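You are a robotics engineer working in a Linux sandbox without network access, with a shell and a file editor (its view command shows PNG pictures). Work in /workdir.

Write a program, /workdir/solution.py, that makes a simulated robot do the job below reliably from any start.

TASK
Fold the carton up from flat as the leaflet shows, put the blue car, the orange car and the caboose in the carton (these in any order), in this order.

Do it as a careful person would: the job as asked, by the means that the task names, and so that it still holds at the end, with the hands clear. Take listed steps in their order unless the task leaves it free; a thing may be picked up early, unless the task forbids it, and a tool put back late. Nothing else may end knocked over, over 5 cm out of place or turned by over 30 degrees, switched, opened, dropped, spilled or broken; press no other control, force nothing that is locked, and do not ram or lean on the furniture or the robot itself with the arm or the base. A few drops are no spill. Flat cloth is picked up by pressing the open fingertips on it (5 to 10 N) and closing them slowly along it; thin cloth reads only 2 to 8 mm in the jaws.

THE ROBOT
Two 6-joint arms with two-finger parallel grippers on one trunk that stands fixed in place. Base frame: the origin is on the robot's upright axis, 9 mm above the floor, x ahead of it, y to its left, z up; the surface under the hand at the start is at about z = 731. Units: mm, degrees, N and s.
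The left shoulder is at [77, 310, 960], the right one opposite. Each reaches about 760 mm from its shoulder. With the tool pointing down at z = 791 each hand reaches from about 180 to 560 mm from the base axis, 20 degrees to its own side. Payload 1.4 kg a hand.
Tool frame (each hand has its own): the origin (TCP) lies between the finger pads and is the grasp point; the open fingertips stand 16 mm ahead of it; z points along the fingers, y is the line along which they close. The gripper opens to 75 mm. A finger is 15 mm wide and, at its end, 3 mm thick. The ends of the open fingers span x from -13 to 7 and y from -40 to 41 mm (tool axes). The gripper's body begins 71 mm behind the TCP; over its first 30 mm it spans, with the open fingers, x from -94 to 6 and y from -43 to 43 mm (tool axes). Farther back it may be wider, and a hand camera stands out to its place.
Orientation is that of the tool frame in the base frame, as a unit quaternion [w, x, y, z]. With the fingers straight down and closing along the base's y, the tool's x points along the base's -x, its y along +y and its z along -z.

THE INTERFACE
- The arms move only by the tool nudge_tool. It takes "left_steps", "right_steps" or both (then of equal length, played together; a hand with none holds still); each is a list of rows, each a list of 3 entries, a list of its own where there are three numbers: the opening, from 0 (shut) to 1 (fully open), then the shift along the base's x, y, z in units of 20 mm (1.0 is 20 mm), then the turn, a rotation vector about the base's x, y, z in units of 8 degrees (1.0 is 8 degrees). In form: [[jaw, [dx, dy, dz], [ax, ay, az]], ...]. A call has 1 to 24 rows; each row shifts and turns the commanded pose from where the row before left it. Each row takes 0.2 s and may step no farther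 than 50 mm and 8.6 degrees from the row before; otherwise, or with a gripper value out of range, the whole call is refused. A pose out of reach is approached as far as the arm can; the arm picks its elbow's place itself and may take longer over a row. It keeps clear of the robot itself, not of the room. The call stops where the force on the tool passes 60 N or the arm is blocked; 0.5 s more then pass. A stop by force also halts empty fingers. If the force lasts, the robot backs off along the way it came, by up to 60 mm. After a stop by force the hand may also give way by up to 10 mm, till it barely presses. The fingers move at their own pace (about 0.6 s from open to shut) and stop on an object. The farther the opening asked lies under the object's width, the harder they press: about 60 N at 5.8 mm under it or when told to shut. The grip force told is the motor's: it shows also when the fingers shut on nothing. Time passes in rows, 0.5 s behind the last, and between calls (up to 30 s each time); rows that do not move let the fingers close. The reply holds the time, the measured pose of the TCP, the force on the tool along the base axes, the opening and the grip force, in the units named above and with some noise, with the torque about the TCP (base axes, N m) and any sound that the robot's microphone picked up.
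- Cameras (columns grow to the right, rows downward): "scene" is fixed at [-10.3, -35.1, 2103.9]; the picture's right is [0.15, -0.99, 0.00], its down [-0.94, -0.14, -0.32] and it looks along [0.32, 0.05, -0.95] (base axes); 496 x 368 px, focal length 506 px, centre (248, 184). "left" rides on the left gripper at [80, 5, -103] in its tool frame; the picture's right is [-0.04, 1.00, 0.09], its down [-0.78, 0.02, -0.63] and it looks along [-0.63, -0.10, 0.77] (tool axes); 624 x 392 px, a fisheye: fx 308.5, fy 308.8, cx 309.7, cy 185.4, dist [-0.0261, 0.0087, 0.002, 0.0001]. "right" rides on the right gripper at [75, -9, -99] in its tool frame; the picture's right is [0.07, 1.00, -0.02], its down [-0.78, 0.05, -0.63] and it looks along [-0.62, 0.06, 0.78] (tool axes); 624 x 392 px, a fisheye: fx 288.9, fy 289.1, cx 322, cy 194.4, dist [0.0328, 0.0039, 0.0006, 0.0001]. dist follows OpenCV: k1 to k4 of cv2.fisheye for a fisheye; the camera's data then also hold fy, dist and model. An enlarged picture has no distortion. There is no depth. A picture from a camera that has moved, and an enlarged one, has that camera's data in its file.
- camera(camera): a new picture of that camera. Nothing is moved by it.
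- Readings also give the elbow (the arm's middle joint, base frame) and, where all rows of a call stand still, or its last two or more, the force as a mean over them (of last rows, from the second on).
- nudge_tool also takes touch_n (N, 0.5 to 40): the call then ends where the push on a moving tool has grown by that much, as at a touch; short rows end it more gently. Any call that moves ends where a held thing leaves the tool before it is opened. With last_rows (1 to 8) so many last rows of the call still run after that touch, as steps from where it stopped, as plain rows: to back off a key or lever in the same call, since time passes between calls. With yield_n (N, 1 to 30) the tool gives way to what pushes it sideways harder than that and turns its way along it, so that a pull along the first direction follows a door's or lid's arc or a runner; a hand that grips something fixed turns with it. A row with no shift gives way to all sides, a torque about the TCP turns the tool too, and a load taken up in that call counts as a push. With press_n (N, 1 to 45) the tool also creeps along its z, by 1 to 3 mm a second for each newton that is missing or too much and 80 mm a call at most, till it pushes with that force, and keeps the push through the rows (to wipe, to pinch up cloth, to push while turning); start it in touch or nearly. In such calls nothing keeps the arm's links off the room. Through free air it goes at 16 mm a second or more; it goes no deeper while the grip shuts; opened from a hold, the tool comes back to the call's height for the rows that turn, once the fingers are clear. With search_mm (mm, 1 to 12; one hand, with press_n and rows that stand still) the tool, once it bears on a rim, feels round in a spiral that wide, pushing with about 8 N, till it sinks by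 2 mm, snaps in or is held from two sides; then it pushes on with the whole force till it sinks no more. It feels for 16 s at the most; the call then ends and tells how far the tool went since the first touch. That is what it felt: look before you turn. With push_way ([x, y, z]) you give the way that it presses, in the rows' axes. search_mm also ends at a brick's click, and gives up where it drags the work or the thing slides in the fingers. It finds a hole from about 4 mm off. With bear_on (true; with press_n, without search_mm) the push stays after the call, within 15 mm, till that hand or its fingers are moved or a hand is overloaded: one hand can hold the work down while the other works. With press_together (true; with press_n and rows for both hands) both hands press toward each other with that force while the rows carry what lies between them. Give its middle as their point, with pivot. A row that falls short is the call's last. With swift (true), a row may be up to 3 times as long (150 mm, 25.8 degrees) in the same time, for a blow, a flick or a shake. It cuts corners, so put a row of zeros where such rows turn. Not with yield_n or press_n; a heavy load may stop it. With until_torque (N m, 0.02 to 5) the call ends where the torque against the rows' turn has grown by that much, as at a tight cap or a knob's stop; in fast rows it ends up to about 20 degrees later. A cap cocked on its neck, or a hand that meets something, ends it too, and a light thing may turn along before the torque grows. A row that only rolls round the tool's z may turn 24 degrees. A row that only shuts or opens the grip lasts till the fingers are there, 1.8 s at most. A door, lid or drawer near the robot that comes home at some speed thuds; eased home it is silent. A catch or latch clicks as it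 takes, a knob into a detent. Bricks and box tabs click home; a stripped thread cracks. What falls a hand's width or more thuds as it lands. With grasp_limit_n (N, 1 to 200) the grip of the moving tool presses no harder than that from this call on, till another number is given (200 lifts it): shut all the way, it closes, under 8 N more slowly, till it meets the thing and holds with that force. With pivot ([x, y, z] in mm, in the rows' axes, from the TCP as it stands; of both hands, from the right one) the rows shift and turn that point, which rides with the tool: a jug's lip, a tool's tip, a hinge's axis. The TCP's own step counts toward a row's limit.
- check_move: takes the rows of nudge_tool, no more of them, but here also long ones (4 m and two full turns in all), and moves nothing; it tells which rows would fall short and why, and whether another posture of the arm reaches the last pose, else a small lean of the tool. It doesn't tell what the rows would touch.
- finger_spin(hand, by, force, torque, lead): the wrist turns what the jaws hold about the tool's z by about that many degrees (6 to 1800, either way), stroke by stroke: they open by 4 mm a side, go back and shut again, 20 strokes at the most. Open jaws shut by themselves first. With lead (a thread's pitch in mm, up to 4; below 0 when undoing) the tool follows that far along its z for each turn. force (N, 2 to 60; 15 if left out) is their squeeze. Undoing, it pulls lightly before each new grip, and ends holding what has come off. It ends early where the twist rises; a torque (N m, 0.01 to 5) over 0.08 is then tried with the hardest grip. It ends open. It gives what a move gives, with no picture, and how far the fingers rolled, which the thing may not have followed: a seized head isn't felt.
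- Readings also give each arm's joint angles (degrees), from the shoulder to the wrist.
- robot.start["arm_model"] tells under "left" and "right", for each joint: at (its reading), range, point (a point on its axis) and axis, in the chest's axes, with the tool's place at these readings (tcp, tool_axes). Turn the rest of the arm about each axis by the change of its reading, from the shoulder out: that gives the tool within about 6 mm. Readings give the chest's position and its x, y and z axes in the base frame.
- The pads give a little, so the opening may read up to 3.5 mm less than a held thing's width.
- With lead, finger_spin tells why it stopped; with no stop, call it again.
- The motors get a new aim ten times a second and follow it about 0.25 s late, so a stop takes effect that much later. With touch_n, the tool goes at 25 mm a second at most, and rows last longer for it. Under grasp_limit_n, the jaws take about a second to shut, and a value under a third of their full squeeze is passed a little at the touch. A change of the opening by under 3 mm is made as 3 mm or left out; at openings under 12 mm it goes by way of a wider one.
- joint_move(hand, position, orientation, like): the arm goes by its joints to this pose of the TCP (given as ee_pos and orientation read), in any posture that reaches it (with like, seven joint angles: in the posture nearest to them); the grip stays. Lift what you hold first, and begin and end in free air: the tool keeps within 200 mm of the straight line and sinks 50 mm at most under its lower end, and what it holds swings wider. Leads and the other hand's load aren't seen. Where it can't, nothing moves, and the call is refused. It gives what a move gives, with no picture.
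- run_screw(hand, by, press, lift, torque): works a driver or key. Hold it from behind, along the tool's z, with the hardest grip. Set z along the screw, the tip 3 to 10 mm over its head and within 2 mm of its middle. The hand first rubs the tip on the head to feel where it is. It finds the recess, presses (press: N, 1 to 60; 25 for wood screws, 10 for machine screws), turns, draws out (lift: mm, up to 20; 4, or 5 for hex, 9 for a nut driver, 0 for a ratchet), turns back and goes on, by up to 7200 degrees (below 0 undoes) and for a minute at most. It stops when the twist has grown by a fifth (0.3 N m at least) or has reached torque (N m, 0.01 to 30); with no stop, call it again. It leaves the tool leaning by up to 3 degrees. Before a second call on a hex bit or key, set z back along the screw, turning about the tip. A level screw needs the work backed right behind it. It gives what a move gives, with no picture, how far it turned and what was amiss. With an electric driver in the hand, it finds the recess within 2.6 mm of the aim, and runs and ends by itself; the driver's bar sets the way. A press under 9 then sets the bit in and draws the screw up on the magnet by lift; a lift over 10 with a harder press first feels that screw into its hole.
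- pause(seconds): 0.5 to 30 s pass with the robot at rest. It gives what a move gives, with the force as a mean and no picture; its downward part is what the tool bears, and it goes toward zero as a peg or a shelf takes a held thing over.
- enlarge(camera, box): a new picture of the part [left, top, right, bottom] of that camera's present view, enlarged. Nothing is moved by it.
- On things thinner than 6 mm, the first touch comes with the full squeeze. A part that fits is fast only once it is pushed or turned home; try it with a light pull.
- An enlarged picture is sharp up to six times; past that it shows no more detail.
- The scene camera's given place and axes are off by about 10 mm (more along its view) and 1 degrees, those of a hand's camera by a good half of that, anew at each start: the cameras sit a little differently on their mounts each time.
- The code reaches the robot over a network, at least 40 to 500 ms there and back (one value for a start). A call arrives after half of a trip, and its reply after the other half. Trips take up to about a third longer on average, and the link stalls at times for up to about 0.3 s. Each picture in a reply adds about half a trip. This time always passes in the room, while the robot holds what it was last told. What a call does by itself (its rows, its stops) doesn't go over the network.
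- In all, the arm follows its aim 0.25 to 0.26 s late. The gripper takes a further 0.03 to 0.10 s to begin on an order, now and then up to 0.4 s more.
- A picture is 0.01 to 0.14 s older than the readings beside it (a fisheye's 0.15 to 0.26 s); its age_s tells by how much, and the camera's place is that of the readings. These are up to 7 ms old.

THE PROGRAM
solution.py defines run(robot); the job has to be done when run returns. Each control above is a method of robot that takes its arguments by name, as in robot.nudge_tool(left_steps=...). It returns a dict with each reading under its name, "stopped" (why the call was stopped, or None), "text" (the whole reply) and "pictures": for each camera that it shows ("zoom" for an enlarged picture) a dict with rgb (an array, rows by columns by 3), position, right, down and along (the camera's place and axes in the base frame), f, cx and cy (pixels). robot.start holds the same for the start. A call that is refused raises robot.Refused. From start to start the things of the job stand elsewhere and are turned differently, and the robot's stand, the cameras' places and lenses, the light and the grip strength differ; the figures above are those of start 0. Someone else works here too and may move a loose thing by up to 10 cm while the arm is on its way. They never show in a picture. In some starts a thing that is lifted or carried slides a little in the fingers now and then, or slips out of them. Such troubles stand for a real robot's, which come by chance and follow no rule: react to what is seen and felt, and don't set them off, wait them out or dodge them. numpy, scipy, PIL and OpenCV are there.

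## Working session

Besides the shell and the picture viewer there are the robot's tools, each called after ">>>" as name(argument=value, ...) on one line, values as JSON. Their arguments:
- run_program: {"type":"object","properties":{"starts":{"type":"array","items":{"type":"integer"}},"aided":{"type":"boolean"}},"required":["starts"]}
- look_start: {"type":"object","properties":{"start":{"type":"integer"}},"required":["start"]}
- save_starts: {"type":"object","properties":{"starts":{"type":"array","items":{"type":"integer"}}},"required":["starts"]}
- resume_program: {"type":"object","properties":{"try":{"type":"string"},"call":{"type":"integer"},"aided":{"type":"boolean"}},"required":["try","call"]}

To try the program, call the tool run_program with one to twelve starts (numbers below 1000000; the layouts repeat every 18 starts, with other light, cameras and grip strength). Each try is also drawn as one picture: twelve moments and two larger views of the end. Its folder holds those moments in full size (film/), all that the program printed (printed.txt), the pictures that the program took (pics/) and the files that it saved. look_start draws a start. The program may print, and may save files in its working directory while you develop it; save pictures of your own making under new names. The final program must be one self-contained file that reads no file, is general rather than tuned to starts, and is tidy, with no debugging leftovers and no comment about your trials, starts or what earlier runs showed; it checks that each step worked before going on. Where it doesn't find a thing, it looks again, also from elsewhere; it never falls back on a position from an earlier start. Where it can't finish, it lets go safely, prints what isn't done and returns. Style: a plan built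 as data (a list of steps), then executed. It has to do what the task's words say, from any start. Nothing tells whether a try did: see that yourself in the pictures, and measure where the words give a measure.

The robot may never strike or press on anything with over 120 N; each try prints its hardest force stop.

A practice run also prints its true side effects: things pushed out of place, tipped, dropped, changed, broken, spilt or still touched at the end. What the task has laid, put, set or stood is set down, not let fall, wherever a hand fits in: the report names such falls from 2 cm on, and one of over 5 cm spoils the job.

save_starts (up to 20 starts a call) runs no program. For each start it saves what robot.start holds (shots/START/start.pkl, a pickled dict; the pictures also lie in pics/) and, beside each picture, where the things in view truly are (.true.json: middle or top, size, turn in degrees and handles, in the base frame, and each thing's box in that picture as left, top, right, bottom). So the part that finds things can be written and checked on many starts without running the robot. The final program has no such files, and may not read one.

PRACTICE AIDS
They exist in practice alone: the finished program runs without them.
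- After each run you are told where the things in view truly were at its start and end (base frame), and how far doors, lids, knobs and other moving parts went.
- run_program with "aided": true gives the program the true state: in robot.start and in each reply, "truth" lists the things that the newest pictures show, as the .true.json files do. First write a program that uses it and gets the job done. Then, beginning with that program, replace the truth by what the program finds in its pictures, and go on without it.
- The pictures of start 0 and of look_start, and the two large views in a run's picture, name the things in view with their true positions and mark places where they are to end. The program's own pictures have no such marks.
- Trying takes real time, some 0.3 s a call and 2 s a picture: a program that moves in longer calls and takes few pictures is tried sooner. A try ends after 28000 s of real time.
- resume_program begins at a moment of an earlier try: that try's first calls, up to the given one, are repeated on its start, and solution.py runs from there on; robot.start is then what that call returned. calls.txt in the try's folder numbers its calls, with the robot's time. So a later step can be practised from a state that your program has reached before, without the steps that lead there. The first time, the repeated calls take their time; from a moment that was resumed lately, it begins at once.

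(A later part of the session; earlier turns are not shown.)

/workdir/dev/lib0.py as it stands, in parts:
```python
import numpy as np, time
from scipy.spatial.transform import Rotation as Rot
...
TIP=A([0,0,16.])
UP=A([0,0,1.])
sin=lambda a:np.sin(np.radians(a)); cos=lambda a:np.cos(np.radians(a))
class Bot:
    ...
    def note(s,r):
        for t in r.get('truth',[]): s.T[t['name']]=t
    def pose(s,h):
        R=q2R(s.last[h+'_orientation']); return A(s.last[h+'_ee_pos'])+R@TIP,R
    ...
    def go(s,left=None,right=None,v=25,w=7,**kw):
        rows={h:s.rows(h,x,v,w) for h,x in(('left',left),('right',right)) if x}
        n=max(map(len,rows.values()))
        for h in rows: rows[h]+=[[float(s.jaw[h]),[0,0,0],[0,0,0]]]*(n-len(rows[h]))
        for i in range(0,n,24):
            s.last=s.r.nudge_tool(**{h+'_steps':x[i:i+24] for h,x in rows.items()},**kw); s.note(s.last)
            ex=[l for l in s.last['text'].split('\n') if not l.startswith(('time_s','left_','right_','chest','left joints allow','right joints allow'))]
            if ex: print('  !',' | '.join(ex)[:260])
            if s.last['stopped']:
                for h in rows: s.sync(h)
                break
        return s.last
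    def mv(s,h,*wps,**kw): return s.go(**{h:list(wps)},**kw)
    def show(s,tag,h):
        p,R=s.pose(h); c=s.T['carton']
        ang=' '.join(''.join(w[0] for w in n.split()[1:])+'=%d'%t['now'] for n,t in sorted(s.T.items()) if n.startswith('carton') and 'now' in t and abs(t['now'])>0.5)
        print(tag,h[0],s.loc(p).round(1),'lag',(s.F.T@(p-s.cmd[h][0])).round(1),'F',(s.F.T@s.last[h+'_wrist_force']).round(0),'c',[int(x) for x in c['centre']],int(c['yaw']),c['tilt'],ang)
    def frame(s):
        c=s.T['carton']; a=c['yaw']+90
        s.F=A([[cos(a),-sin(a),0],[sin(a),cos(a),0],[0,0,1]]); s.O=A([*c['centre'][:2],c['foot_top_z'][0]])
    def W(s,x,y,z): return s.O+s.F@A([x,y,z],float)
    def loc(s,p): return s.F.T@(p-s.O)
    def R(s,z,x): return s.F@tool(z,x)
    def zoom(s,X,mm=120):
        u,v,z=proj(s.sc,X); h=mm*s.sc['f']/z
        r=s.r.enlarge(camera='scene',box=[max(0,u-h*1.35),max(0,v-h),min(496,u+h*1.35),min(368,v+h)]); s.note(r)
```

>>> run_program(starts=[7], aided=true)

```text
start 7: the program ran to its end; ended at 107 s after 28 calls; force stops 0; side effects: stock box is still touched; picture: runs/007_start7/film.png
truly, at the start (base frame, mm): carton middle [374.0, 164.0, 757.0], turned -85.0 degrees; blue car middle [480.0, -115.0, 780.0], turned 42.0 degrees; carton inside top [378.0, 165.0, 759.0], turned -85.0 degrees; orange car middle [344.0, -164.0, 781.0], turned 82.0 degrees; caboose middle [494.0, 480.0, 781.0], turned -152.0 degrees; stock box kit board middle [372.0, 167.0, 751.0], turned -89.0 degrees; carton left outer wall middle [362.0, 305.0, 757.0], turned to 0.0 degrees (shut 90.0, open 0.0); carton front wall middle [262.0, 155.0, 757.0], turned to -0.0 degrees (shut 90.0, open 0.0); carton left front ear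 middle [252.0, 299.0, 757.0], turned to 0.0 degrees (shut 90.0, open 0.0); carton left wall top middle [360.0, 339.0, 757.0], turned to -0.0 degrees (shut 90.0, open 0.0); carton right front ear middle [275.0, 11.0, 757.0], turned to 0.0 degrees (shut 90.0, open 0.0); carton left inner wall middle [357.0, 372.0, 757.0], turned to -0.0 degrees (shut 90.0, open 0.0); carton back wall middle [486.0, 173.0, 757.0], turned to -0.0 degrees (shut 90.0, open 0.0); carton right inner wall middle [391.0, -44.0, 757.0], turned to -0.0 degrees (shut 90.0, open 0.0); carton right wall top middle [388.0, -11.0, 757.0], turned to -0.0 degrees (shut 90.0, open 0.0); carton left back ear middle [473.0, 317.0, 757.0], turned to 0.0 degrees (shut 90.0, open 0.0)
truly, at the end (base frame, mm): carton middle [374.0, 167.0, 757.0], turned -85.0 degrees; blue car middle [480.0, -114.0, 780.0], turned 42.0 degrees; carton inside top [378.0, 167.0, 759.0], turned -85.0 degrees; orange car middle [344.0, -164.0, 781.0], turned 82.0 degrees; caboose middle [494.0, 481.0, 781.0], turned -152.0 degrees; carton right outer wall middle [386.0, 26.0, 757.0], turned to 0.0 degrees (shut 90.0, open 0.0); carton right back ear middle [497.0, 32.0, 757.0], turned to 0.0 degrees (shut 90.0, open 0.0); carton right wall top middle [389.0, -8.0, 757.0], turned to -0.0 degrees (shut 90.0, open 0.0); carton back wall middle [486.0, 176.0, 757.0], turned to 0.0 degrees (shut 90.0, open 0.0); stock box kit board middle [372.0, 168.0, 751.0], turned -89.0 degrees; carton front wall middle [262.0, 157.0, 758.0], turned to 0.8 degrees (shut 90.0, open 0.0); carton right inner wall middle [392.0, -41.0, 757.0], turned to -0.0 degrees (shut 90.0, open 0.0); carton right front ear middle [276.0, 13.0, 758.0], turned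 to -0.0 degrees (shut 90.0, open 0.0); blue car fourth wheelset middle [523.0, -76.0, 761.0], turned to -0.2 degrees (shut 0.0, open 360.0); blue car third wheelset middle [509.0, -89.0, 761.0], turned to -0.4 degrees (shut 0.0, open 360.0); carton left front ear middle [252.0, 301.0, 758.0], turned to -0.0 degrees (shut 90.0, open 0.0)
truly, parts that move: carton left outer wall turns from 90 (shut) to 0 (open) degrees: 0 at the start, 0 to 0 on the way, -0 at the end; carton front wall turns from 90 (shut) to 0 (open) degrees: -0 at the start, -0 to 0.8 on the way, 0.8 at the end; carton left front ear turns from 90 (shut) to 0 (open) degrees: 0 at the start, 0 to 0 on the way, -0 at the end; carton left wall top turns from 90 (shut) to 0 (open) degrees: -0 at the start, -0 to -0 on the way, -0 at the end; carton right front ear turns from 90 (shut) to 0 (open) degrees: 0 at the start, 0 to 0 on the way, -0 at the end; carton left inner wall turns from 90 (shut) to 0 (open) degrees: -0 at the start, -0 to -0 on the way, -0 at the end; carton back wall turns from 90 (shut) to 0 (open) degrees: -0 at the start, -0 to -0 on the way, 0 at the end; carton right inner wall turns from 90 (shut) to 0 (open) degrees: -0 at the start, -0 to -0 on the way, -0 at the end
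hold r [ 55.7 -89.4   1.4] lag [-4.3  0.6 13.4] F [-7. -8. 14.] c [374, 164, 757] -85 0 
[36.22221849  0.          9.70571419]
t15 l [-116.3   -8.     7.4] lag [-16.5   2.    0.7] F [-7. -2. 21.] c [374, 164, 757] -85 0 
   finger [-152.5   -8.    -2.3]
up l [-96.1 -11.2  33.3] lag [-1.4 -1.2 -1.4] F [-0. -0. -4.] c [374, 165, 757] -85 0 fw=0
in l [-79.9 -10.2  35.5] lag [-1.2 -0.2  0.7] F [-4.  3.  1.] c [374, 165, 757] -85 0 fw=0
a60 l [-65.5 -10.   44.9] lag [-0.  -0.   0.2] F [-2.  1. -1.] c [374, 165, 757] -85 0 fw=0
rel l [-101.2   -8.7   21.1] lag [-2.4  1.3 -0.6] F [1. 0. 2.] c [374, 165, 757] -85 0 fw=0
8s l [-100.6   -9.8   21. ] lag [-1.8  0.2 -0.7] F [-0.  1.  4.] c [374, 165, 757] -85 0 fw=0
a90 l [-45.   -9.4  51.5] lag [0.3 0.6 1.8] F [-4.  2.  1.] c [374, 165, 757] -85 0 fw=0
rel l [-101.   -9.   23.] lag [-2.2  1.   1.3] F [1. 1. 3.] c [374, 165, 757] -85 0 fw=0
8s l [-100.5   -9.7   23. ] lag [-1.7  0.3  1.3] F [1. 0. 2.] c [374, 165, 757] -85 0 fw=0
a110 l [-30.6 -10.1  53. ] lag [ 0.1 -0.1  3.3] F [-4.  3.  1.] c [374, 165, 757] -85 0 fw=0
rel l [-102.5   -9.8   23.6] lag [-3.8  0.2  1.9] F [0. 1. 3.] c [374, 165, 757] -85 0 fw=0
8s l [-101.6  -10.8   23.6] lag [-2.9 -0.8  1.9] F [1. 1. 3.] c [374, 165, 757] -85 0 fw=0
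a125 l [-21.3 -10.4  47.9] lag [-0.5 -0.4  3.2] F [-4.  3.  1.] c [374, 165, 757] -85 0 fw=0
rel l [-102.6  -11.    24.7] lag [-3.8 -1.   3. ] F [0. 1. 2.] c [374, 166, 757] -85 0 fw=0
8s l [-102.1  -11.9   24.4] lag [-3.3 -1.9  2.7] F [0. 1. 3.] c [374, 166, 757] -85 0 fw=0
a140 l [-11.4 -11.   40.6] lag [ 0.5 -1.   2.9] F [-4.  4.  1.] c [374, 166, 757] -85 0 fw=0
rel l [-100.6  -11.6   23.2] lag [-1.8 -1.6  1.5] F [ 2. -2.  1.] c [374, 166, 757] -85 0 fw=0
8s l [-100.2  -11.5   23.2] lag [-1.5 -1.5  1.5] F [ 2. -4. -2.] c [374, 166, 757] -85 0 fw=0
30s l [-100.3  -10.9  108.7] lag [-1.5 -0.9 -1. ] F [ 1. -2. -3.] c [374, 166, 757] -85 0 fw=0
drag r [ 51.5 -84.    3.4] lag [16.5  6.   8.4] F [10.  2.  3.] c [374, 167, 757] -85 0 fw=0
```

```bash
cd /workdir
cat > dev/e3.py <<'EOF'
def run(robot):
    b=Bot(robot); b.frame(); W=b.W
    Rr=b.R([0,sin(35),-cos(35)],[-1,0,0])
    b.go(right=[(W(60,-90,60),Rr,0),(W(60,-90,10),)])
    b.mv('right',(W(60,-90,-12),),v=6); b.show('hold','right')
    tilt=15
    Rl=b.R([sin(tilt),0,-cos(tilt)],[0,1,0])
    off=Rl[:,1]*37.5
    P=lambda x,z:W(x,-10,z)+off
    def sh(t): b.show(t+str(b.loc(b.pose('left')[0]-b.pose('left')[1][:,1]*37.5).round(1)[::2]),'left')
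    b.mv('left',(P(-150,60),Rl,1),(P(-150,10),))
    b.mv('left',(P(-150,-6),),v=4); sh('land')
    b.mv('left',(P(-150,1),),v=4); sh('relieve')
    for x in(-146,-142,-138,-134):
        b.mv('left',(P(x,1),),v=2); sh('x')
    b.mv('left',(P(-134,10),),(P(-130,25),),v=2); sh('up')
    if b.T['carton front wall']['now']<5: return
    b.zoom(W(-60,20,30),120)
    b.mv('left',(P(-115,25),),v=2); sh('in')
    for a,z in ((60,35),(90,40),(110,40),(125,35),(140,28)):
        b.mv('left',(P(-81.5-z*cos(a)/sin(a),z),),v=4); sh('a%d'%a)
        if a in(90,140): b.zoom(W(-60,20,30),120)
        b.mv('left',(P(-100,z),),(P(-135,12),),v=6); sh('rel')
        b.last=robot.pause(seconds=5); b.note(b.last); sh('5s')
    b.mv('left',(P(-135,100),))
    b.last=robot.pause(seconds=30); b.note(b.last); sh('30s')
    b.zoom(W(-60,20,30),120)
EOF
cat dev/lib0.py dev/e3.py > solution.py
```

```text
(no output)
```

>>> run_program(starts=[7], aided=true)

```text
start 7: the program ran to its end; ended at 18 s after 10 calls; force stops 0; side effects: stock box is still touched; picture: runs/008_start7/film.png
truly, at the start (base frame, mm): carton middle [374.0, 164.0, 757.0], turned -85.0 degrees; blue car middle [480.0, -115.0, 780.0], turned 42.0 degrees; carton inside top [378.0, 165.0, 759.0], turned -85.0 degrees; orange car middle [344.0, -164.0, 781.0], turned 82.0 degrees; caboose middle [494.0, 480.0, 781.0], turned -152.0 degrees; stock box kit board middle [372.0, 167.0, 751.0], turned -89.0 degrees; carton left outer wall middle [362.0, 305.0, 757.0], turned to 0.0 degrees (shut 90.0, open 0.0); carton front wall middle [262.0, 155.0, 757.0], turned to -0.0 degrees (shut 90.0, open 0.0); carton left front ear middle [252.0, 299.0, 757.0], turned to 0.0 degrees (shut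 90.0, open 0.0); carton left wall top middle [360.0, 339.0, 757.0], turned to -0.0 degrees (shut 90.0, open 0.0); carton right front ear middle [275.0, 11.0, 757.0], turned to 0.0 degrees (shut 90.0, open 0.0); carton left inner wall middle [357.0, 372.0, 757.0], turned to -0.0 degrees (shut 90.0, open 0.0); carton back wall middle [486.0, 173.0, 757.0], turned to -0.0 degrees (shut 90.0, open 0.0); carton right inner wall middle [391.0, -44.0, 757.0], turned to -0.0 degrees (shut 90.0, open 0.0); carton right wall top middle [388.0, -11.0, 757.0], turned to -0.0 degrees (shut 90.0, open 0.0); carton left back ear middle [473.0, 317.0, 757.0], turned to 0.0 degrees (shut 90.0, open 0.0)
truly, at the end (base frame, mm): carton middle [374.0, 165.0, 757.0], turned -85.0 degrees; blue car middle [480.0, -115.0, 780.0], turned 42.0 degrees; carton inside top [378.0, 165.0, 759.0], turned -85.0 degrees; orange car middle [344.0, -164.0, 781.0], turned 82.0 degrees; caboose middle [494.0, 480.0, 781.0], turned -152.0 degrees; carton front wall middle [262.0, 156.0, 758.0], turned to 1.3 degrees (shut 90.0, open 0.0); carton right back ear middle [496.0, 30.0, 757.0], turned to 0.0 degrees (shut 90.0, open 0.0); carton right outer wall middle [386.0, 24.0, 757.0], turned to 0.0 degrees (shut 90.0, open 0.0); carton right wall top middle [388.0, -10.0, 757.0], turned to -0.0 degrees (shut 90.0, open 0.0); stock box kit board middle [372.0, 167.0, 751.0], turned -89.0 degrees; carton back wall middle [486.0, 174.0, 757.0], turned to 0.0 degrees (shut 90.0, open 0.0); carton right inner wall middle [391.0, -43.0, 757.0], turned to -0.0 degrees (shut 90.0, open 0.0); carton right front ear middle [275.0, 12.0, 758.0], turned to 0.0 degrees (shut 90.0, open 0.0); carton left front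 ear middle [252.0, 300.0, 758.0], turned to 0.0 degrees (shut 90.0, open 0.0); blue car fourth wheelset middle [523.0, -77.0, 761.0], turned to -0.0 degrees (shut 0.0, open 360.0); blue car third wheelset middle [509.0, -89.0, 761.0], turned to -0.1 degrees (shut 0.0, open 360.0)
truly, parts that move: carton left outer wall turns from 90 (shut) to 0 (open) degrees: 0 at the start, 0 to 0 on the way, -0 at the end; carton front wall turns from 90 (shut) to 0 (open) degrees: -0 at the start, -0 to 1.3 on the way, 1.3 at the end; carton left front ear turns from 90 (shut) to 0 (open) degrees: 0 at the start, 0 to 0 on the way, 0 at the end; carton left wall top turns from 90 (shut) to 0 (open) degrees: -0 at the start, -0 to -0 on the way, -0 at the end; carton right front ear turns from 90 (shut) to 0 (open) degrees: 0 at the start, 0 to 0 on the way, 0 at the end; carton left inner wall turns from 90 (shut) to 0 (open) degrees: -0 at the start, -0 to -0 on the way, -0 at the end; carton back wall turns from 90 (shut) to 0 (open) degrees: -0 at the start, -0 to -0 on the way, 0 at the end; carton right inner wall turns from 90 (shut) to 0 (open) degrees: -0 at the start, -0 to -0 on the way, -0 at the end
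hold r [ 56.  -89.7   1.4] lag [-4.   0.3 13.4] F [-6. -8. 14.] c [374, 164, 757] -85 0 
land[-154.5   -0.6] l [-118.1   -7.3    8.4] lag [-4.3  2.7  4.7] F [-3. -2. 29.] c [374, 164, 757] -85 0 
relieve[-153.2    1.4] l [-116.9   -8.6   10.6] lag [-3.1  1.4 -0.1] F [ 1. -5.  3.] c [374, 164, 757] -85 0 
x[-148.9    1.7] l [-112.5   -9.2   10.9] lag [-2.7  0.8  0.2] F [-3.  2.  1.] c [374, 164, 757] -85 0 
x[-146.2    1.5] l [-109.9   -9.    10.7] lag [-4.1  1.  -0. ] F [-4.  3.  5.] c [374, 165, 757] -85 0 
x[-141.9    1.4] l [-105.5   -8.7   10.7] lag [-3.7  1.3 -0. ] F [-5.  3.  4.] c [374, 165, 757] -85 0 
x[-141.7    1.1] l [-105.3   -8.4    9.7] lag [-7.5  1.6 -1. ] F [-6.  2.  7.] c [374, 165, 757] -85 0 
up[-131.    23.4] l [-94.7 -11.5  32.9] lag [-0.9 -1.5 -1.8] F [-1. -0. -4.] c [374, 165, 757] -85 0 fw=1
```

```bash
cd /workdir && python3 - <<'EOF'
s=open('dev/lib0.py').read()
s=s.replace("            ex=[l for","            if i+24>=n and not s.last['stopped']: s.log.append(({h:s.cmd[h] for h in s.cmd},{k:v for k,v in s.last.items() if k not in('pictures','text','truth')},list(rows))); pickle.dump((s.r.start.get('arm_model'),s.log),open('log.pkl','wb'))\n            ex=[l for")
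s=s.replace("s.T={}","s.T={}; s.log=[]").replace("import numpy as np, time","import numpy as np, time, pickle")
open('dev/lib0.py','w').write(s)
s=open('dev/e3.py').read()
s=s.replace("tilt=15","tilt=30").replace("for x in(-146,-142,-138,-134)","for x in(-140,-132,-124)").replace("b.mv('left',(P(-134,10),),(P(-130,25),),v=2); sh('up')","for z in(4,7,10,15,25): b.mv('left',(P(-124,z),),v=2); sh('up')")
s=s.replace("W(60,-90,60),Rr,0","W(60,-50,60),Rr,0").replace("W(60,-90,10)","W(60,-50,10)").replace("W(60,-90,-12)","W(60,-50,-18)")
open('dev/e3.py','w').write(s)
EOF
cat dev/lib0.py dev/e3.py > solution.py
```

```text
(no output)
```

>>> run_program(starts=[7], aided=true)

```text
start 7: the program ran to its end; ended at 22 s after 13 calls; force stops 0; side effects: stock box is still touched; picture: runs/009_start7/film.png
truly, at the start (base frame, mm): carton middle [374.0, 164.0, 757.0], turned -85.0 degrees; blue car middle [480.0, -115.0, 780.0], turned 42.0 degrees; carton inside top [378.0, 165.0, 759.0], turned -85.0 degrees; orange car middle [344.0, -164.0, 781.0], turned 82.0 degrees; caboose middle [494.0, 480.0, 781.0], turned -152.0 degrees; stock box kit board middle [372.0, 167.0, 751.0], turned -89.0 degrees; carton left outer wall middle [362.0, 305.0, 757.0], turned to 0.0 degrees (shut 90.0, open 0.0); carton front wall middle [262.0, 155.0, 757.0], turned to -0.0 degrees (shut 90.0, open 0.0); carton left front ear middle [252.0, 299.0, 757.0], turned to 0.0 degrees (shut 90.0, open 0.0); carton left wall top middle [360.0, 339.0, 757.0], turned to -0.0 degrees (shut 90.0, open 0.0); carton right front ear middle [275.0, 11.0, 757.0], turned to 0.0 degrees (shut 90.0, open 0.0); carton left inner wall middle [357.0, 372.0, 757.0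], turned to -0.0 degrees (shut 90.0, open 0.0); carton back wall middle [486.0, 173.0, 757.0], turned to -0.0 degrees (shut 90.0, open 0.0); carton right inner wall middle [391.0, -44.0, 757.0], turned to -0.0 degrees (shut 90.0, open 0.0); carton right wall top middle [388.0, -11.0, 757.0], turned to -0.0 degrees (shut 90.0, open 0.0); carton left back ear middle [473.0, 317.0, 757.0], turned to 0.0 degrees (shut 90.0, open 0.0)
truly, at the end (base frame, mm): carton middle [374.0, 165.0, 757.0], turned -85.0 degrees; blue car middle [480.0, -115.0, 780.0], turned 42.0 degrees; carton inside top [378.0, 165.0, 759.0], turned -85.0 degrees; orange car middle [344.0, -164.0, 781.0], turned 82.0 degrees; caboose middle [494.0, 480.0, 781.0], turned -152.0 degrees; carton back wall middle [486.0, 174.0, 757.0], turned to 0.0 degrees (shut 90.0, open 0.0); stock box kit board middle [372.0, 168.0, 751.0], turned -89.0 degrees; carton front wall middle [262.0, 156.0, 757.0], turned to -0.0 degrees (shut 90.0, open 0.0); carton right outer wall middle [386.0, 24.0, 757.0], turned to 0.0 degrees (shut 90.0, open 0.0); carton right back ear middle [496.0, 30.0, 757.0], turned to 0.0 degrees (shut 90.0, open 0.0); carton right wall top middle [388.0, -10.0, 757.0], turned to -0.0 degrees (shut 90.0, open 0.0); carton right inner wall middle [391.0, -43.0, 757.0], turned to -0.0 degrees (shut 90.0, open 0.0); carton right front ear middle [275.0, 12.0, 757.0], turned to 0.0 degrees (shut 90.0, open 0.0); carton left front ear middle [252.0, 300.0, 757.0], turned to -0.0 degrees (shut 90.0, open 0.0); carton left outer wall middle [362.0, 306.0, 757.0], turned to 0.0 degrees (shut 90.0, open 0.0); carton left back ear middle [473.0, 318.0, 757.0], turned to 0.0 degrees (shut 90.0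, open 0.0)
truly, parts that move: carton left outer wall turns from 90 (shut) to 0 (open) degrees: 0 at the start, 0 to 0 on the way, 0 at the end; carton front wall turns from 90 (shut) to 0 (open) degrees: -0 at the start, -0 to -0 on the way, -0 at the end; carton left front ear turns from 90 (shut) to 0 (open) degrees: 0 at the start, 0 to 0 on the way, -0 at the end; carton left wall top turns from 90 (shut) to 0 (open) degrees: -0 at the start, -0 to -0 on the way, -0 at the end; carton right front ear turns from 90 (shut) to 0 (open) degrees: 0 at the start, 0 to 0 on the way, 0 at the end; carton left inner wall turns from 90 (shut) to 0 (open) degrees: -0 at the start, -0 to -0 on the way, -0 at the end; carton back wall turns from 90 (shut) to 0 (open) degrees: -0 at the start, -0 to -0 on the way, 0 at the end; carton right inner wall turns from 90 (shut) to 0 (open) degrees: -0 at the start, -0 to -0 on the way, -0 at the end
hold r [ 54.4 -49.6   0.7] lag [-5.6  0.4 18.7] F [ -6. -12.  18.] c [374, 164, 757] -85 0 
  ! left hand out of reach, approached as far as the arm can: row 14 (row 14: the arm would meet the robot's body; short by 12.0 mm and 0.0 degrees)
land[-151.7   30.9] l [-119.    -9.4   49.4] lag [-1.5  0.6 36.6] F [-0.  1.  2.] c [374, 164, 757] -85 0 
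relieve[-150.4   35.8] l [-117.8  -10.7   54.3] lag [-0.3 -0.7 34.5] F [-0. -0. -4.] c [374, 164, 757] -85 0 
x[-140.3   37.6] l [-107.8   -7.7   56.2] lag [-0.3  2.3 36.5] F [-2.  3.  1.] c [374, 165, 757] -85 0 
x[-131.7   39. ] l [-99.3  -7.7  57.8] lag [ 0.2  2.3 38. ] F [-2.  4.  1.] c [374, 165, 757] -85 0 
x[-124.    38.7] l [-91.6  -6.6  57.6] lag [-0.1  3.4 37.8] F [-2.  4.  1.] c [374, 165, 757] -85 0 
up[-122.1   40.3] l [-89.8  -8.8  59.3] lag [ 1.7  1.2 36.6] F [-2. -0. -4.] c [374, 165, 757] -85 0 
up[-122.3   43.3] l [-90.   -8.2  62.3] lag [ 1.6  1.8 36.6] F [-0. -1. -4.] c [374, 165, 757] -85 0 
up[-121.6   46.3] l [-89.3  -9.   65.4] lag [ 2.2  1.  36.7] F [-1. -1. -4.] c [374, 165, 757] -85 0 
up[-121.6   52. ] l [-89.3  -9.8  71. ] lag [ 2.2  0.2 37.3] F [-0. -1. -4.] c [374, 165, 757] -85 0 
up[-121.9   61. ] l [-89.6 -10.4  80. ] lag [ 2.  -0.4 36.3] F [ 0. -1. -4.] c [374, 165, 757] -85 0
```

```bash
cd /workdir; sed -i 's/tilt=30/tilt=17/' dev/e3.py; cat dev/lib0.py dev/e3.py > solution.py
```

```text
(no output)
```

>>> run_program(starts=[7], aided=true)

```text
start 7: the program ran to its end; ended at 22 s after 13 calls; force stops 0; side effects: stock box is still touched; picture: runs/010_start7/film.png
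truly, at the start (base frame, mm): carton middle [374.0, 164.0, 757.0], turned -85.0 degrees; blue car middle [480.0, -115.0, 780.0], turned 42.0 degrees; carton inside top [378.0, 165.0, 759.0], turned -85.0 degrees; orange car middle [344.0, -164.0, 781.0], turned 82.0 degrees; caboose middle [494.0, 480.0, 781.0], turned -152.0 degrees; stock box kit board middle [372.0, 167.0, 751.0], turned -89.0 degrees; carton left outer wall middle [362.0, 305.0, 757.0], turned to 0.0 degrees (shut 90.0, open 0.0); carton front wall middle [262.0, 155.0, 757.0], turned to -0.0 degrees (shut 90.0, open 0.0); carton left front ear middle [252.0, 299.0, 757.0], turned to 0.0 degrees (shut 90.0, open 0.0); carton left wall top middle [360.0, 339.0, 757.0], turned to -0.0 degrees (shut 90.0, open 0.0); carton right front ear middle [275.0, 11.0, 757.0], turned to 0.0 degrees (shut 90.0, open 0.0); carton left inner wall middle [357.0, 372.0, 757.0], turned to -0.0 degrees (shut 90.0, open 0.0); carton back wall middle [486.0, 173.0, 757.0], turned to -0.0 degrees (shut 90.0, open 0.0); carton right inner wall middle [391.0, -44.0, 757.0], turned to -0.0 degrees (shut 90.0, open 0.0); carton right wall top middle [388.0, -11.0, 757.0], turned to -0.0 degrees (shut 90.0, open 0.0); carton left back ear middle [473.0, 317.0, 757.0], turned to 0.0 degrees (shut 90.0, open 0.0)
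truly, at the end (base frame, mm): carton middle [375.0, 166.0, 757.0], turned -86.0 degrees; blue car middle [480.0, -115.0, 780.0], turned 42.0 degrees; carton inside top [379.0, 166.0, 759.0], turned -86.0 degrees; orange car middle [344.0, -164.0, 781.0], turned 82.0 degrees; caboose middle [494.0, 480.0, 781.0], turned -152.0 degrees; carton front wall middle [263.0, 157.0, 758.0], turned to 0.4 degrees (shut 90.0, open 0.0); carton back wall middle [486.0, 174.0, 758.0], turned to 1.3 degrees (shut 90.0, open 0.0); stock box kit board middle [372.0, 168.0, 751.0], turned -89.0 degrees; carton right back ear middle [496.0, 30.0, 758.0], turned to 0.0 degrees (shut 90.0, open 0.0); carton right outer wall middle [386.0, 25.0, 757.0], turned to 0.1 degrees (shut 90.0, open 0.0); carton right wall top middle [388.0, -9.0, 757.0], turned to -0.0 degrees (shut 90.0, open 0.0); carton right front ear middle [275.0, 13.0, 757.0], turned to -0.0 degrees (shut 90.0, open 0.0); carton right inner wall middle [391.0, -43.0, 757.0], turned to -0.0 degrees (shut 90.0, open 0.0); carton left front ear middle [253.0, 301.0, 757.0], turned to -0.0 degrees (shut 90.0, open 0.0); carton left outer wall middle [364.0, 307.0, 757.0], turned to 0.0 degrees (shut 90.0, open 0.0); carton left wall top middle [361.0, 340.0, 757.0], turned to -0.0 degrees (shut 90.0, open 0.0)
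truly, parts that move: carton left outer wall turns from 90 (shut) to 0 (open) degrees: 0 at the start, 0 to 0 on the way, 0 at the end; carton front wall turns from 90 (shut) to 0 (open) degrees: -0 at the start, -0 to 5.3 on the way, 0.4 at the end; carton left front ear turns from 90 (shut) to 0 (open) degrees: 0 at the start, 0 to 0 on the way, -0 at the end; carton left wall top turns from 90 (shut) to 0 (open) degrees: -0 at the start, -0 to -0 on the way, -0 at the end; carton right front ear turns from 90 (shut) to 0 (open) degrees: 0 at the start, 0 to 0 on the way, -0 at the end; carton left inner wall turns from 90 (shut) to 0 (open) degrees: -0 at the start, -0 to -0 on the way, -0 at the end; carton back wall turns from 90 (shut) to 0 (open) degrees: -0 at the start, -0 to 1.3 on the way, 1.3 at the end; carton right inner wall turns from 90 (shut) to 0 (open) degrees: -0 at the start, -0 to -0 on the way, -0 at the end
hold r [ 55.2 -49.4   0.7] lag [-4.8  0.6 18.7] F [ -5. -12.  18.] c [374, 164, 757] -85 0 
land[-154.4   -0.5] l [-118.3   -7.5    9.8] lag [-4.2  2.5  4.9] F [-3. -2. 28.] c [374, 164, 757] -85 0 
relieve[-153.2    1.3] l [-117.2   -8.9   11.7] lag [-3.   1.1 -0.2] F [-2. -3.  6.] c [374, 165, 757] -85 0 
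x[-144.3    1.3] l [-108.3   -8.8   11.7] lag [-4.2  1.2 -0.2] F [-5.  1.  6.] c [374, 165, 757] -85 0 
x[-141.4    1.5] l [-105.1   -8.3   11.1] lag [-9.   1.7 -0.8] F [-6.  3.  6.] c [374, 165, 757] -85 0 
x[-140.5    0.8] l [-104.    -7.3    9.3] lag [-15.9   2.7  -2.6] F [-10.   0.  13.] c [374, 165, 757] -85 0 
up[-140.1    1.3] l [-103.6   -7.7    9.8] lag [-15.5   2.3  -5.1] F [-8.  1.  1.] c [374, 165, 757] -85 0 
up[-140.1    3.4] l [-103.6   -7.8   12. ] lag [-15.5   2.2  -5.9] F [-4. -1. -6.] c [374, 165, 757] -85 0 fw=1
up[-139.8    5.9] l [-103.2   -7.4   14.4] lag [-15.1   2.6  -6.5] F [-6. -2. -6.] c [374, 165, 757] -85 0 fw=3
up[-139.3   12.1] l [-102.8   -7.6   20.5] lag [-14.6   2.4  -5.5] F [-4. -1. -6.] c [374, 165, 759] -85 1 bw=1 fw=5
up[-126.3   22.4] l [-90.3 -10.9  33.1] lag [-2.1 -0.9 -2.9] F [-0. -1. -4.] c [375, 166, 757] -86 0 bw=1
```

>>> save_starts(starts=[18,19,20,21,22,23,24,25,26,27,28,29,30,31,32,33,34,35,39,40])

```text
shots/18: start.pkl, pics/000_scene.true.json, pics/000_right.true.json, pics/000_left.true.json
shots/19: start.pkl, pics/000_scene.true.json, pics/000_right.true.json, pics/000_left.true.json
shots/20: start.pkl, pics/000_scene.true.json, pics/000_right.true.json, pics/000_left.true.json
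shots/21: start.pkl, pics/000_scene.true.json, pics/000_right.true.json, pics/000_left.true.json
shots/22: start.pkl, pics/000_scene.true.json, pics/000_right.true.json, pics/000_left.true.json
shots/23: start.pkl, pics/000_scene.true.json, pics/000_right.true.json, pics/000_left.true.json
shots/24: start.pkl, pics/000_scene.true.json, pics/000_right.true.json, pics/000_left.true.json
shots/25: start.pkl, pics/000_scene.true.json, pics/000_right.true.json, pics/000_left.true.json
shots/26: start.pkl, pics/000_scene.true.json, pics/000_right.true.json, pics/000_left.true.json
shots/27: start.pkl, pics/000_scene.true.json, pics/000_right.true.json, pics/000_left.true.json
shots/28: start.pkl, pics/000_scene.true.json, pics/000_right.true.json, pics/000_left.true.json
shots/29: start.pkl, pics/000_scene.true.json, pics/000_right.true.json, pics/000_left.true.json
shots/30: start.pkl, pics/000_scene.true.json, pics/000_right.true.json, pics/000_left.true.json
shots/31: start.pkl, pics/000_scene.true.json, pics/000_right.true.json, pics/000_left.true.json
shots/32: start.pkl, pics/000_scene.true.json, pics/000_right.true.json, pics/000_left.true.json
shots/33: start.pkl, pics/000_scene.true.json, pics/000_right.true.json, pics/000_left.true.json
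shots/34: start.pkl, pics/000_scene.true.json, pics/000_right.true.json, pics/000_left.true.json
shots/35: start.pkl, pics/000_scene.true.json, pics/000_right.true.json, pics/000_left.true.json
shots/39: start.pkl, pics/000_scene.true.json, pics/000_right.true.json, pics/000_left.true.json
shots/40: start.pkl, pics/000_scene.true.json, pics/000_right.true.json, pics/000_left.true.json
```

```bash
cd /workdir && cat > tools/lay2.py <<'EOF'
import json,pickle,numpy as np
for s in (0,18,3,21,39,4,22,40,13,31):
    T={}
    for c in ['scene','left','right']:
        for t in json.load(open(f'shots/{s}/pics/000_{c}.true.json'))['things']: T[t['name']]=t
    st=pickle.load(open(f'shots/{s}/start.pkl','rb'))
    print(s,st['pictures']['scene']['position'].astype(int),*[(n[:5],*map(int,T[n]['centre']),int(T[n]['yaw']),T[n]['tilt'],int(T[n]['size'][0])) for n in('carton','blue car','orange car','caboose')])
EOF
python3 tools/lay2.py
cat > dev/kin.py <<'EOF'
import numpy as np
from scipy.spatial.transform import Rotation as Rot
A=np.array
def rod(a,t):
    K=A([[0,-a[2],a[1]],[a[2],0,-a[0]],[-a[1],a[0],0]]); return np.eye(3)+np.sin(t)*K+(1-np.cos(t))*K@K
IDX=[0,1,3,4,5,6]
class Arm:
    def __init__(s,m,chest):
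        s.q0=np.radians(A(m['at'])[IDX]); s.rng=np.radians(A(m['range'])[IDX]); s.pt=A(m['point'])[IDX]+chest
        s.ax=A(m['axis'])[IDX]; s.ax/=np.linalg.norm(s.ax,axis=1)[:,None]; s.tcp=A(m['tcp'])+chest; s.R0=Rot.from_matrix(A(m['tool_axes']).T).as_matrix()
    def fk(s,q):
        R=np.eye(3); t=np.zeros(3); P=[];X=[]
        for i in range(6):
            P.append(R@s.pt[i]+t); X.append(R@s.ax[i])
            Ri=rod(s.ax[i],q[i]-s.q0[i]); t=t+R@(s.pt[i]-Ri@s.pt[i]); R=R@Ri
        return R@s.tcp+t,R@s.R0,A(P),A(X)
    def jac(s,q):
        p,R,P,X=s.fk(q); return np.vstack([np.cross(X,p-P).T,X.T])
    def ik(s,p,R,q):
        q=q.copy()
        for i in range(40):
            p1,R1,P,X=s.fk(q); e=np.r_[p-p1,200*Rot.from_matrix(R@R1.T).as_rotvec()]
            if np.abs(e).max()<1e-3: break
            J=np.vstack([np.cross(X,p1-P).T,200*X.T]); d=J.T@np.linalg.solve(J@J.T+25*np.eye(6),e); q+=d*min(1,0.4/np.abs(d).max())
        return q,np.abs(e).max()
EOF
cat > tools/stiff.py <<'EOF'
import sys,pickle; sys.path.insert(0,'dev')
from kin import *
np.set_printoptions(suppress=True,precision=2,linewidth=200)
D={'left':[],'right':[]}
for f in sys.argv[1:]:
    am,log=pickle.load(open(f,'rb'))
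    for cmd,r,hs in log:
        for h in hs:
            arm=Arm(am[h],A([0,0,960.])); q=np.radians(A(r[h+'_joint angles'])[IDX])
            p,R=cmd[h]; qc,e=arm.ik(p-R[:,2]*16,R,q)
            J=arm.jac(q); J[:3]/=1000
            tau=-J.T@np.r_[r[h+'_wrist_force'],r[h+'_moment']]
            print(h[0],'fkerr',(arm.fk(q)[0]-r[h+'_ee_pos']).round(1),'dq',np.degrees(qc-q),'tau',tau)
print(np.degrees(q)); print(am['left'])
EOF
python3 tools/stiff.py runs/010_start7/log.pkl
```

```text
0 [ -10  -35 2103] ('carto', 407, 32, 741, -93, 0, 221) ('blue ', 557, -308, 764, -135, 0, 152) ('orang', 407, -367, 762, 41, 5, 152) ('caboo', 376, 389, 768, -83, 0, 147)
18 [-167 1113 1166] ('carto', 407, 32, 741, -93, 0, 221) ('blue ', 557, -308, 764, -135, 0, 152) ('orang', 407, -367, 762, 41, 5, 152) ('caboo', 376, 389, 768, -83, 0, 147)
3 [ 172 -192 1778] ('carto', 477, 129, 744, -65, 0, 221) ('blue ', 599, -104, 767, -152, 0, 152) ('orang', 639, -289, 751, -6, 89, 152) ('caboo', 452, 429, 768, 173, 0, 131)
21 [ 282 -284 1778] ('carto', 477, 129, 744, -65, 0, 221) ('blue ', 599, -104, 767, -152, 0, 152) ('orang', 636, -287, 751, -2, 89, 152) ('caboo', 451, 430, 768, 173, 0, 131)
39 [ 179 -155 1797] ('carto', 477, 129, 744, -65, 0, 221) ('blue ', 599, -104, 767, -152, 0, 152) ('orang', 639, -291, 751, -8, 89, 152) ('caboo', 452, 429, 768, 173, 0, 131)
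4 [ 212 -138 1721] ('carto', 268, 178, 746, -59, 0, 221) ('blue ', 423, -67, 769, -108, 0, 152) ('orang', 394, -191, 770, -169, 0, 152) ('caboo', 209, 483, 770, -151, 0, 134)
22 [  17   16 1468] ('carto', 268, 178, 746, -59, 0, 221) ('blue ', 423, -67, 769, -108, 0, 152) ('orang', 395, -191, 770, -169, 0, 152) ('caboo', 208, 483, 770, -151, 0, 134)
40 [ 240 -166 1713] ('carto', 268, 178, 746, -59, 0, 221) ('blue ', 422, -67, 769, -108, 0, 152) ('orang', 394, -191, 770, -169, 0, 152) ('caboo', 209, 483, 770, -151, 0, 134)
13 [ 105 -203 2015] ('carto', 459, 112, 752, -98, 0, 221) ('blue ', 526, -154, 775, 5, 0, 152) ('orang', 497, -239, 776, 0, 0, 152) ('caboo', 529, 404, 778, -22, 0, 142)
31 [ 274  320 1699] ('carto', 459, 112, 752, -98, 0, 221) ('blue ', 526, -154, 775, 5, 0, 152) ('orang', 497, -239, 776, 0, 0, 152) ('caboo', 529, 404, 778, -22, 0, 142)
r fkerr [ 0.2 -0.3 -0.2] dq [-0.08  0.73 -0.43 -1.49 -0.78 -0.38] tau [ 0.07  1.35  0.79  0.14  0.15 -0.14]
r fkerr [ 0.2 -0.2  0.1] dq [ 0.52  1.38  0.41 -2.68  3.02 -0.38] tau [ 2.83  7.61  2.17 -1.44  1.22 -0.06]
l fkerr [ 0.2 -0.4  0.2] dq [-0.52  0.37  0.28 -2.17  0.42 -1.18] tau [ 0.15  0.23 -0.08 -0.22 -0.05 -0.04]
l fkerr [-0.1  0.1 -0.1] dq [-0.22  0.91  0.66 -2.98  0.32 -0.58] tau [-0.75  5.63  3.65 -0.59 -0.05 -0.01]
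l fkerr [0.  0.2 0.1] dq [-0.02 -0.03  0.26 -1.05  0.52 -0.48] tau [-0.97  1.59  1.52  0.21  0.49 -0.05]
l fkerr [ 0.  -0.1  0.1] dq [-0.1   0.19  0.01 -0.89  0.61 -0.99] tau [-0.47  0.51 -0.87 -0.96  0.26 -0.24]
l fkerr [ 0.3  0.3 -0.1] dq [-0.14  0.27  0.03 -1.75  1.47 -1.46] tau [-0.48  0.25 -1.72 -1.46  0.28 -0.28]
l fkerr [-0.1 -0.1  0.2] dq [-0.24  0.48 -0.2  -2.66  3.02 -1.87] tau [-1.42  1.75 -0.82 -1.73  0.83 -0.46]
l fkerr [-0.1  0.1 -0.1] dq [-0.14 -0.13 -0.27 -1.98  3.12 -1.77] tau [-1.1  -0.77 -2.11 -1.25  0.9  -0.43]
l fkerr [-0.2  0.3 -0.2] dq [-0.14 -0.23 -0.46 -1.59  3.12 -1.77] tau [-0.96 -1.55 -1.49 -0.27  1.02 -0.33]
l fkerr [ 0.2 -0.2 -0.1] dq [-0.04 -0.42 -0.35 -1.5   3.13 -1.57] tau [-1.33 -1.73 -1.63 -0.29  1.25 -0.39]
l fkerr [-0.1  0.   0.1] dq [-0.04 -0.29 -0.1  -2.09  3.13 -1.27] tau [-0.84 -1.63 -1.61 -0.27  1.06 -0.27]
l fkerr [ 0.3 -0.4  0.3] dq [-0.04 -0.46  0.05  0.23  0.62 -0.47] tau [-0.3  -0.79 -0.31  0.25  0.51 -0.13]
[ 48.7  13.1 136.1  20.7 103.  -37.1]
{'at': [14.69, 11.25, 0.0, 94.81, 73.63, 90.43, 14.29], 'range': [[-148.0, 173.0], [-88.0, 118.0], [0.0, 0.0], [2.0, 175.0], [-88.0, 88.0], [2.0, 178.0], [-118.0, 118.0]], 'point': [[60.0, 300.0, -40.9], [79.3, 294.9, 0.0], [79.3, 294.9, 0.0], [129.2, 281.8, 258.9], [373.0, 217.9, 248.8], [411.6, 207.8, 175.0], [373.6, 218.1, 139.5]], 'axis': [[0.0, 0.0, -1.0], [0.2536, 0.9673, 0.0], [0.0, 0.0, 0.0], [0.2536, 0.9673, 0.0], [0.2536, 0.9673, 0.0], [0.9673, -0.2536, 0.0053], [-0.007, -0.0059, 1.0]], 'slides': [False, False, False, False, False, False, False], 'tcp': [330.5, 219.1, 8.2], 'tool_axes': [[-1.0, 0.0069, -0.007], [0.0069, 1.0, 0.0059], [0.007, 0.0059, -1.0]]}
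```

```bash
cd /workdir
cat > dev/e4.py <<'EOF'
KJ=A([300,300,300,27,20,10.])
def ff(b,h,p,R,F,at=np.zeros(3)):
    arm=Arm(b.r.start['arm_model'][h],A([0,0,960.])); q=np.radians(A(b.last[h+'_joint angles'])[IDX])
    q,_=arm.ik(p-R@TIP,R,q); J=arm.jac(q); J[:3]/=1000
    tau=J.T@np.r_[F,np.cross(R@(TIP+at)/1000,F)]
    p1,R1,_,_=arm.fk(q+tau/KJ); return p1+R1@TIP,R1
def run(robot):
    b=Bot(robot); b.frame(); W=b.W
    Rr=b.R([0,sin(35),-cos(35)],[-1,0,0])
    b.go(right=[(W(-65,-92,60),Rr,0),(W(-65,-92,10),)])
    b.mv('right',(W(-65,-92,2),),ff(b,'right',W(-65,-92,1),Rr,-25*UP),v=3); b.show('hold','right')
    tilt=15
    Rl=b.R([sin(tilt),0,-cos(tilt)],[0,1,0])
    off=Rl[:,1]*37.5; at=A([0,-37.5,0])
    P=lambda x,z:W(x,20,z)+off
    PF=lambda x,z,fx,fz:ff(b,'left',P(x,z),Rl,b.F@A([fx,0,fz]),at)
    def sh(t): b.show(t+str(b.loc(b.pose('left')[0]-b.pose('left')[1][:,1]*37.5).round(1)[::2]),'left')
    b.mv('left',(P(-146,60),Rl,1),(P(-146,10),))
    b.mv('left',(P(-146,-2),),v=4); sh('land')
    b.mv('left',(P(-146,1),),v=4); sh('relieve')
    b.mv('left',(P(-141,1.5),),PF(-141,1.5,10,0),v=2); sh('x')
    for a in(5,10,15,20,30):
        b.mv('left',PF(-80-61*cos(a),1.5+61*sin(a),10*cos(a)+3*sin(a),-10*sin(a)+3*cos(a)),v=2); sh('up')
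    b.zoom(W(-60,20,30),120)
    if b.T['carton front wall']['now']<5: return
    b.mv('left',(P(-115,28),Rl),v=2); sh('in')
    for a,z in ((60,35),(90,40),(110,40),(125,35),(140,28)):
        if a==90: 
            b.mv('right',(W(-65,-92,3),Rr),(W(-65,-92,10),),(W(-10,-92,10),),(W(-10,-92,2),),ff(b,'right',W(-10,-92,1),Rr,-25*UP),v=5); b.show('hold','right')
        b.mv('left',(P(-81.5-z*cos(a)/sin(a),z),),v=4); sh('a%d'%a)
        if a in(90,140): b.zoom(W(-60,20,30),120)
        b.mv('left',(P(-100,z),),(P(-135,12),),v=6); sh('rel')
        b.last=robot.pause(seconds=5); b.note(b.last); sh('5s')
    b.mv('left',(P(-135,100),))
    b.last=robot.pause(seconds=30); b.note(b.last); sh('30s')
    b.zoom(W(-60,20,30),120)
EOF
cat dev/kin.py dev/lib0.py dev/e4.py > solution.py
```

```text
(no output)
```

>>> run_program(starts=[7], aided=true)

```text
start 7: the program ran to its end; ended at 24 s after 12 calls; force stops 0; side effects: stock box is still touched; picture: runs/012_start7/film.png
truly, at the start (base frame, mm): carton middle [374.0, 164.0, 757.0], turned -85.0 degrees; blue car middle [480.0, -115.0, 780.0], turned 42.0 degrees; carton inside top [378.0, 165.0, 759.0], turned -85.0 degrees; orange car middle [344.0, -164.0, 781.0], turned 82.0 degrees; caboose middle [494.0, 480.0, 781.0], turned -152.0 degrees; stock box kit board middle [372.0, 167.0, 751.0], turned -89.0 degrees; carton left outer wall middle [362.0, 305.0, 757.0], turned to 0.0 degrees (shut 90.0, open 0.0); carton front wall middle [262.0, 155.0, 757.0], turned to -0.0 degrees (shut 90.0, open 0.0); carton left front ear middle [252.0, 299.0, 757.0], turned to 0.0 degrees (shut 90.0, open 0.0); carton left wall top middle [360.0, 339.0, 757.0], turned to -0.0 degrees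 (shut 90.0, open 0.0); carton right front ear middle [275.0, 11.0, 757.0], turned to 0.0 degrees (shut 90.0, open 0.0); carton left inner wall middle [357.0, 372.0, 757.0], turned to -0.0 degrees (shut 90.0, open 0.0); carton back wall middle [486.0, 173.0, 757.0], turned to -0.0 degrees (shut 90.0, open 0.0); carton right inner wall middle [391.0, -44.0, 757.0], turned to -0.0 degrees (shut 90.0, open 0.0); carton right wall top middle [388.0, -11.0, 757.0], turned to -0.0 degrees (shut 90.0, open 0.0); carton left back ear middle [473.0, 317.0, 757.0], turned to 0.0 degrees (shut 90.0, open 0.0)
truly, at the end (base frame, mm): carton middle [375.0, 165.0, 757.0], turned -86.0 degrees; blue car middle [480.0, -115.0, 780.0], turned 42.0 degrees; carton inside top [379.0, 165.0, 759.0], turned -86.0 degrees; orange car middle [344.0, -164.0, 781.0], turned 82.0 degrees; caboose middle [494.0, 480.0, 781.0], turned -152.0 degrees; carton right front ear middle [275.0, 12.0, 757.0], turned to 0.0 degrees (shut 90.0, open 0.0); carton front wall middle [263.0, 156.0, 757.0], turned to 0.4 degrees (shut 90.0, open 0.0); carton right outer wall middle [385.0, 23.0, 757.0], turned to 0.0 degrees (shut 90.0, open 0.0); carton right wall top middle [388.0, -10.0, 757.0], turned to -0.0 degrees (shut 90.0, open 0.0); stock box kit board middle [372.0, 168.0, 751.0], turned -89.0 degrees; carton right inner wall middle [390.0, -44.0, 757.0], turned to -0.0 degrees (shut 90.0, open 0.0); carton left front ear middle [253.0, 300.0, 757.0], turned to -0.0 degrees (shut 90.0, open 0.0); carton left outer wall middle [364.0, 306.0, 757.0], turned to 0.0 degrees (shut 90.0, open 0.0); carton right back ear middle [496.0, 29.0, 757.0], turned to 0.0 degrees (shut 90.0, open 0.0); carton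 left wall top middle [362.0, 339.0, 757.0], turned to 0.0 degrees (shut 90.0, open 0.0); carton back wall middle [487.0, 173.0, 757.0], turned to -0.0 degrees (shut 90.0, open 0.0)
truly, parts that move: carton left outer wall turns from 90 (shut) to 0 (open) degrees: 0 at the start, 0 to 0 on the way, 0 at the end; carton front wall turns from 90 (shut) to 0 (open) degrees: -0 at the start, -0 to 4.6 on the way, 0.4 at the end; carton left front ear turns from 90 (shut) to 0 (open) degrees: 0 at the start, 0 to 0 on the way, -0 at the end; carton left wall top turns from 90 (shut) to 0 (open) degrees: -0 at the start, -0 to -0 on the way, 0 at the end; carton right front ear turns from 90 (shut) to 0 (open) degrees: 0 at the start, 0 to 0 on the way, 0 at the end; carton left inner wall turns from 90 (shut) to 0 (open) degrees: -0 at the start, -0 to -0 on the way, -0 at the end; carton back wall turns from 90 (shut) to 0 (open) degrees: -0 at the start, -0 to -0 on the way, -0 at the end; carton right inner wall turns from 90 (shut) to 0 (open) degrees: -0 at the start, -0 to -0 on the way, -0 at the end
hold r [-70.7 -95.7  -2.5] lag [ 1.  27.9 30.2] F [ 1. -7. 28.] c [374, 164, 757] -85 0 
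land[-150.1    0.7] l [-113.7   21.2    9.9] lag [-3.9  1.2  2.2] F [-2. -1. 13.] c [374, 164, 757] -85 0 
relieve[-149.9    1.2] l [-113.5   20.9   10.4] lag [-3.7  0.9 -0.3] F [-0. -2.  4.] c [374, 164, 757] -85 0 
x[-139.5    2.7] l [-103.2   19.9   12.3] lag [-21.7   6.4  -7.7] F [-6.  2.  1.] c [374, 165, 757] -85 0 
up[-138.4    7.5] l [-102.2   19.5   17.3] lag [-22.2   5.9  -9.1] F [-4.  0. -7.] c [375, 164, 757] -86 0 fw=4
up[-118.1   16.6] l [-82.8  14.4  29.3] lag [-3.5  0.8 -2.2] F [-1. -1. -4.] c [375, 164, 757] -86 0 
up[-115.8   21.5] l [-80.6  12.2  34.5] lag [-2.1 -1.4 -2. ] F [-0. -1. -5.] c [375, 164, 757] -86 0 
up[-114.9   25.9] l [-79.7  12.5  39. ] lag [-2.5 -1.1 -2.2] F [-1. -0. -5.] c [375, 165, 757] -86 0 
up[-109.5   35.2] l [-74.4  11.5  48.3] lag [-0.4 -2.3 -1.6] F [-0. -1. -4.] c [375, 165, 757] -86 0
```

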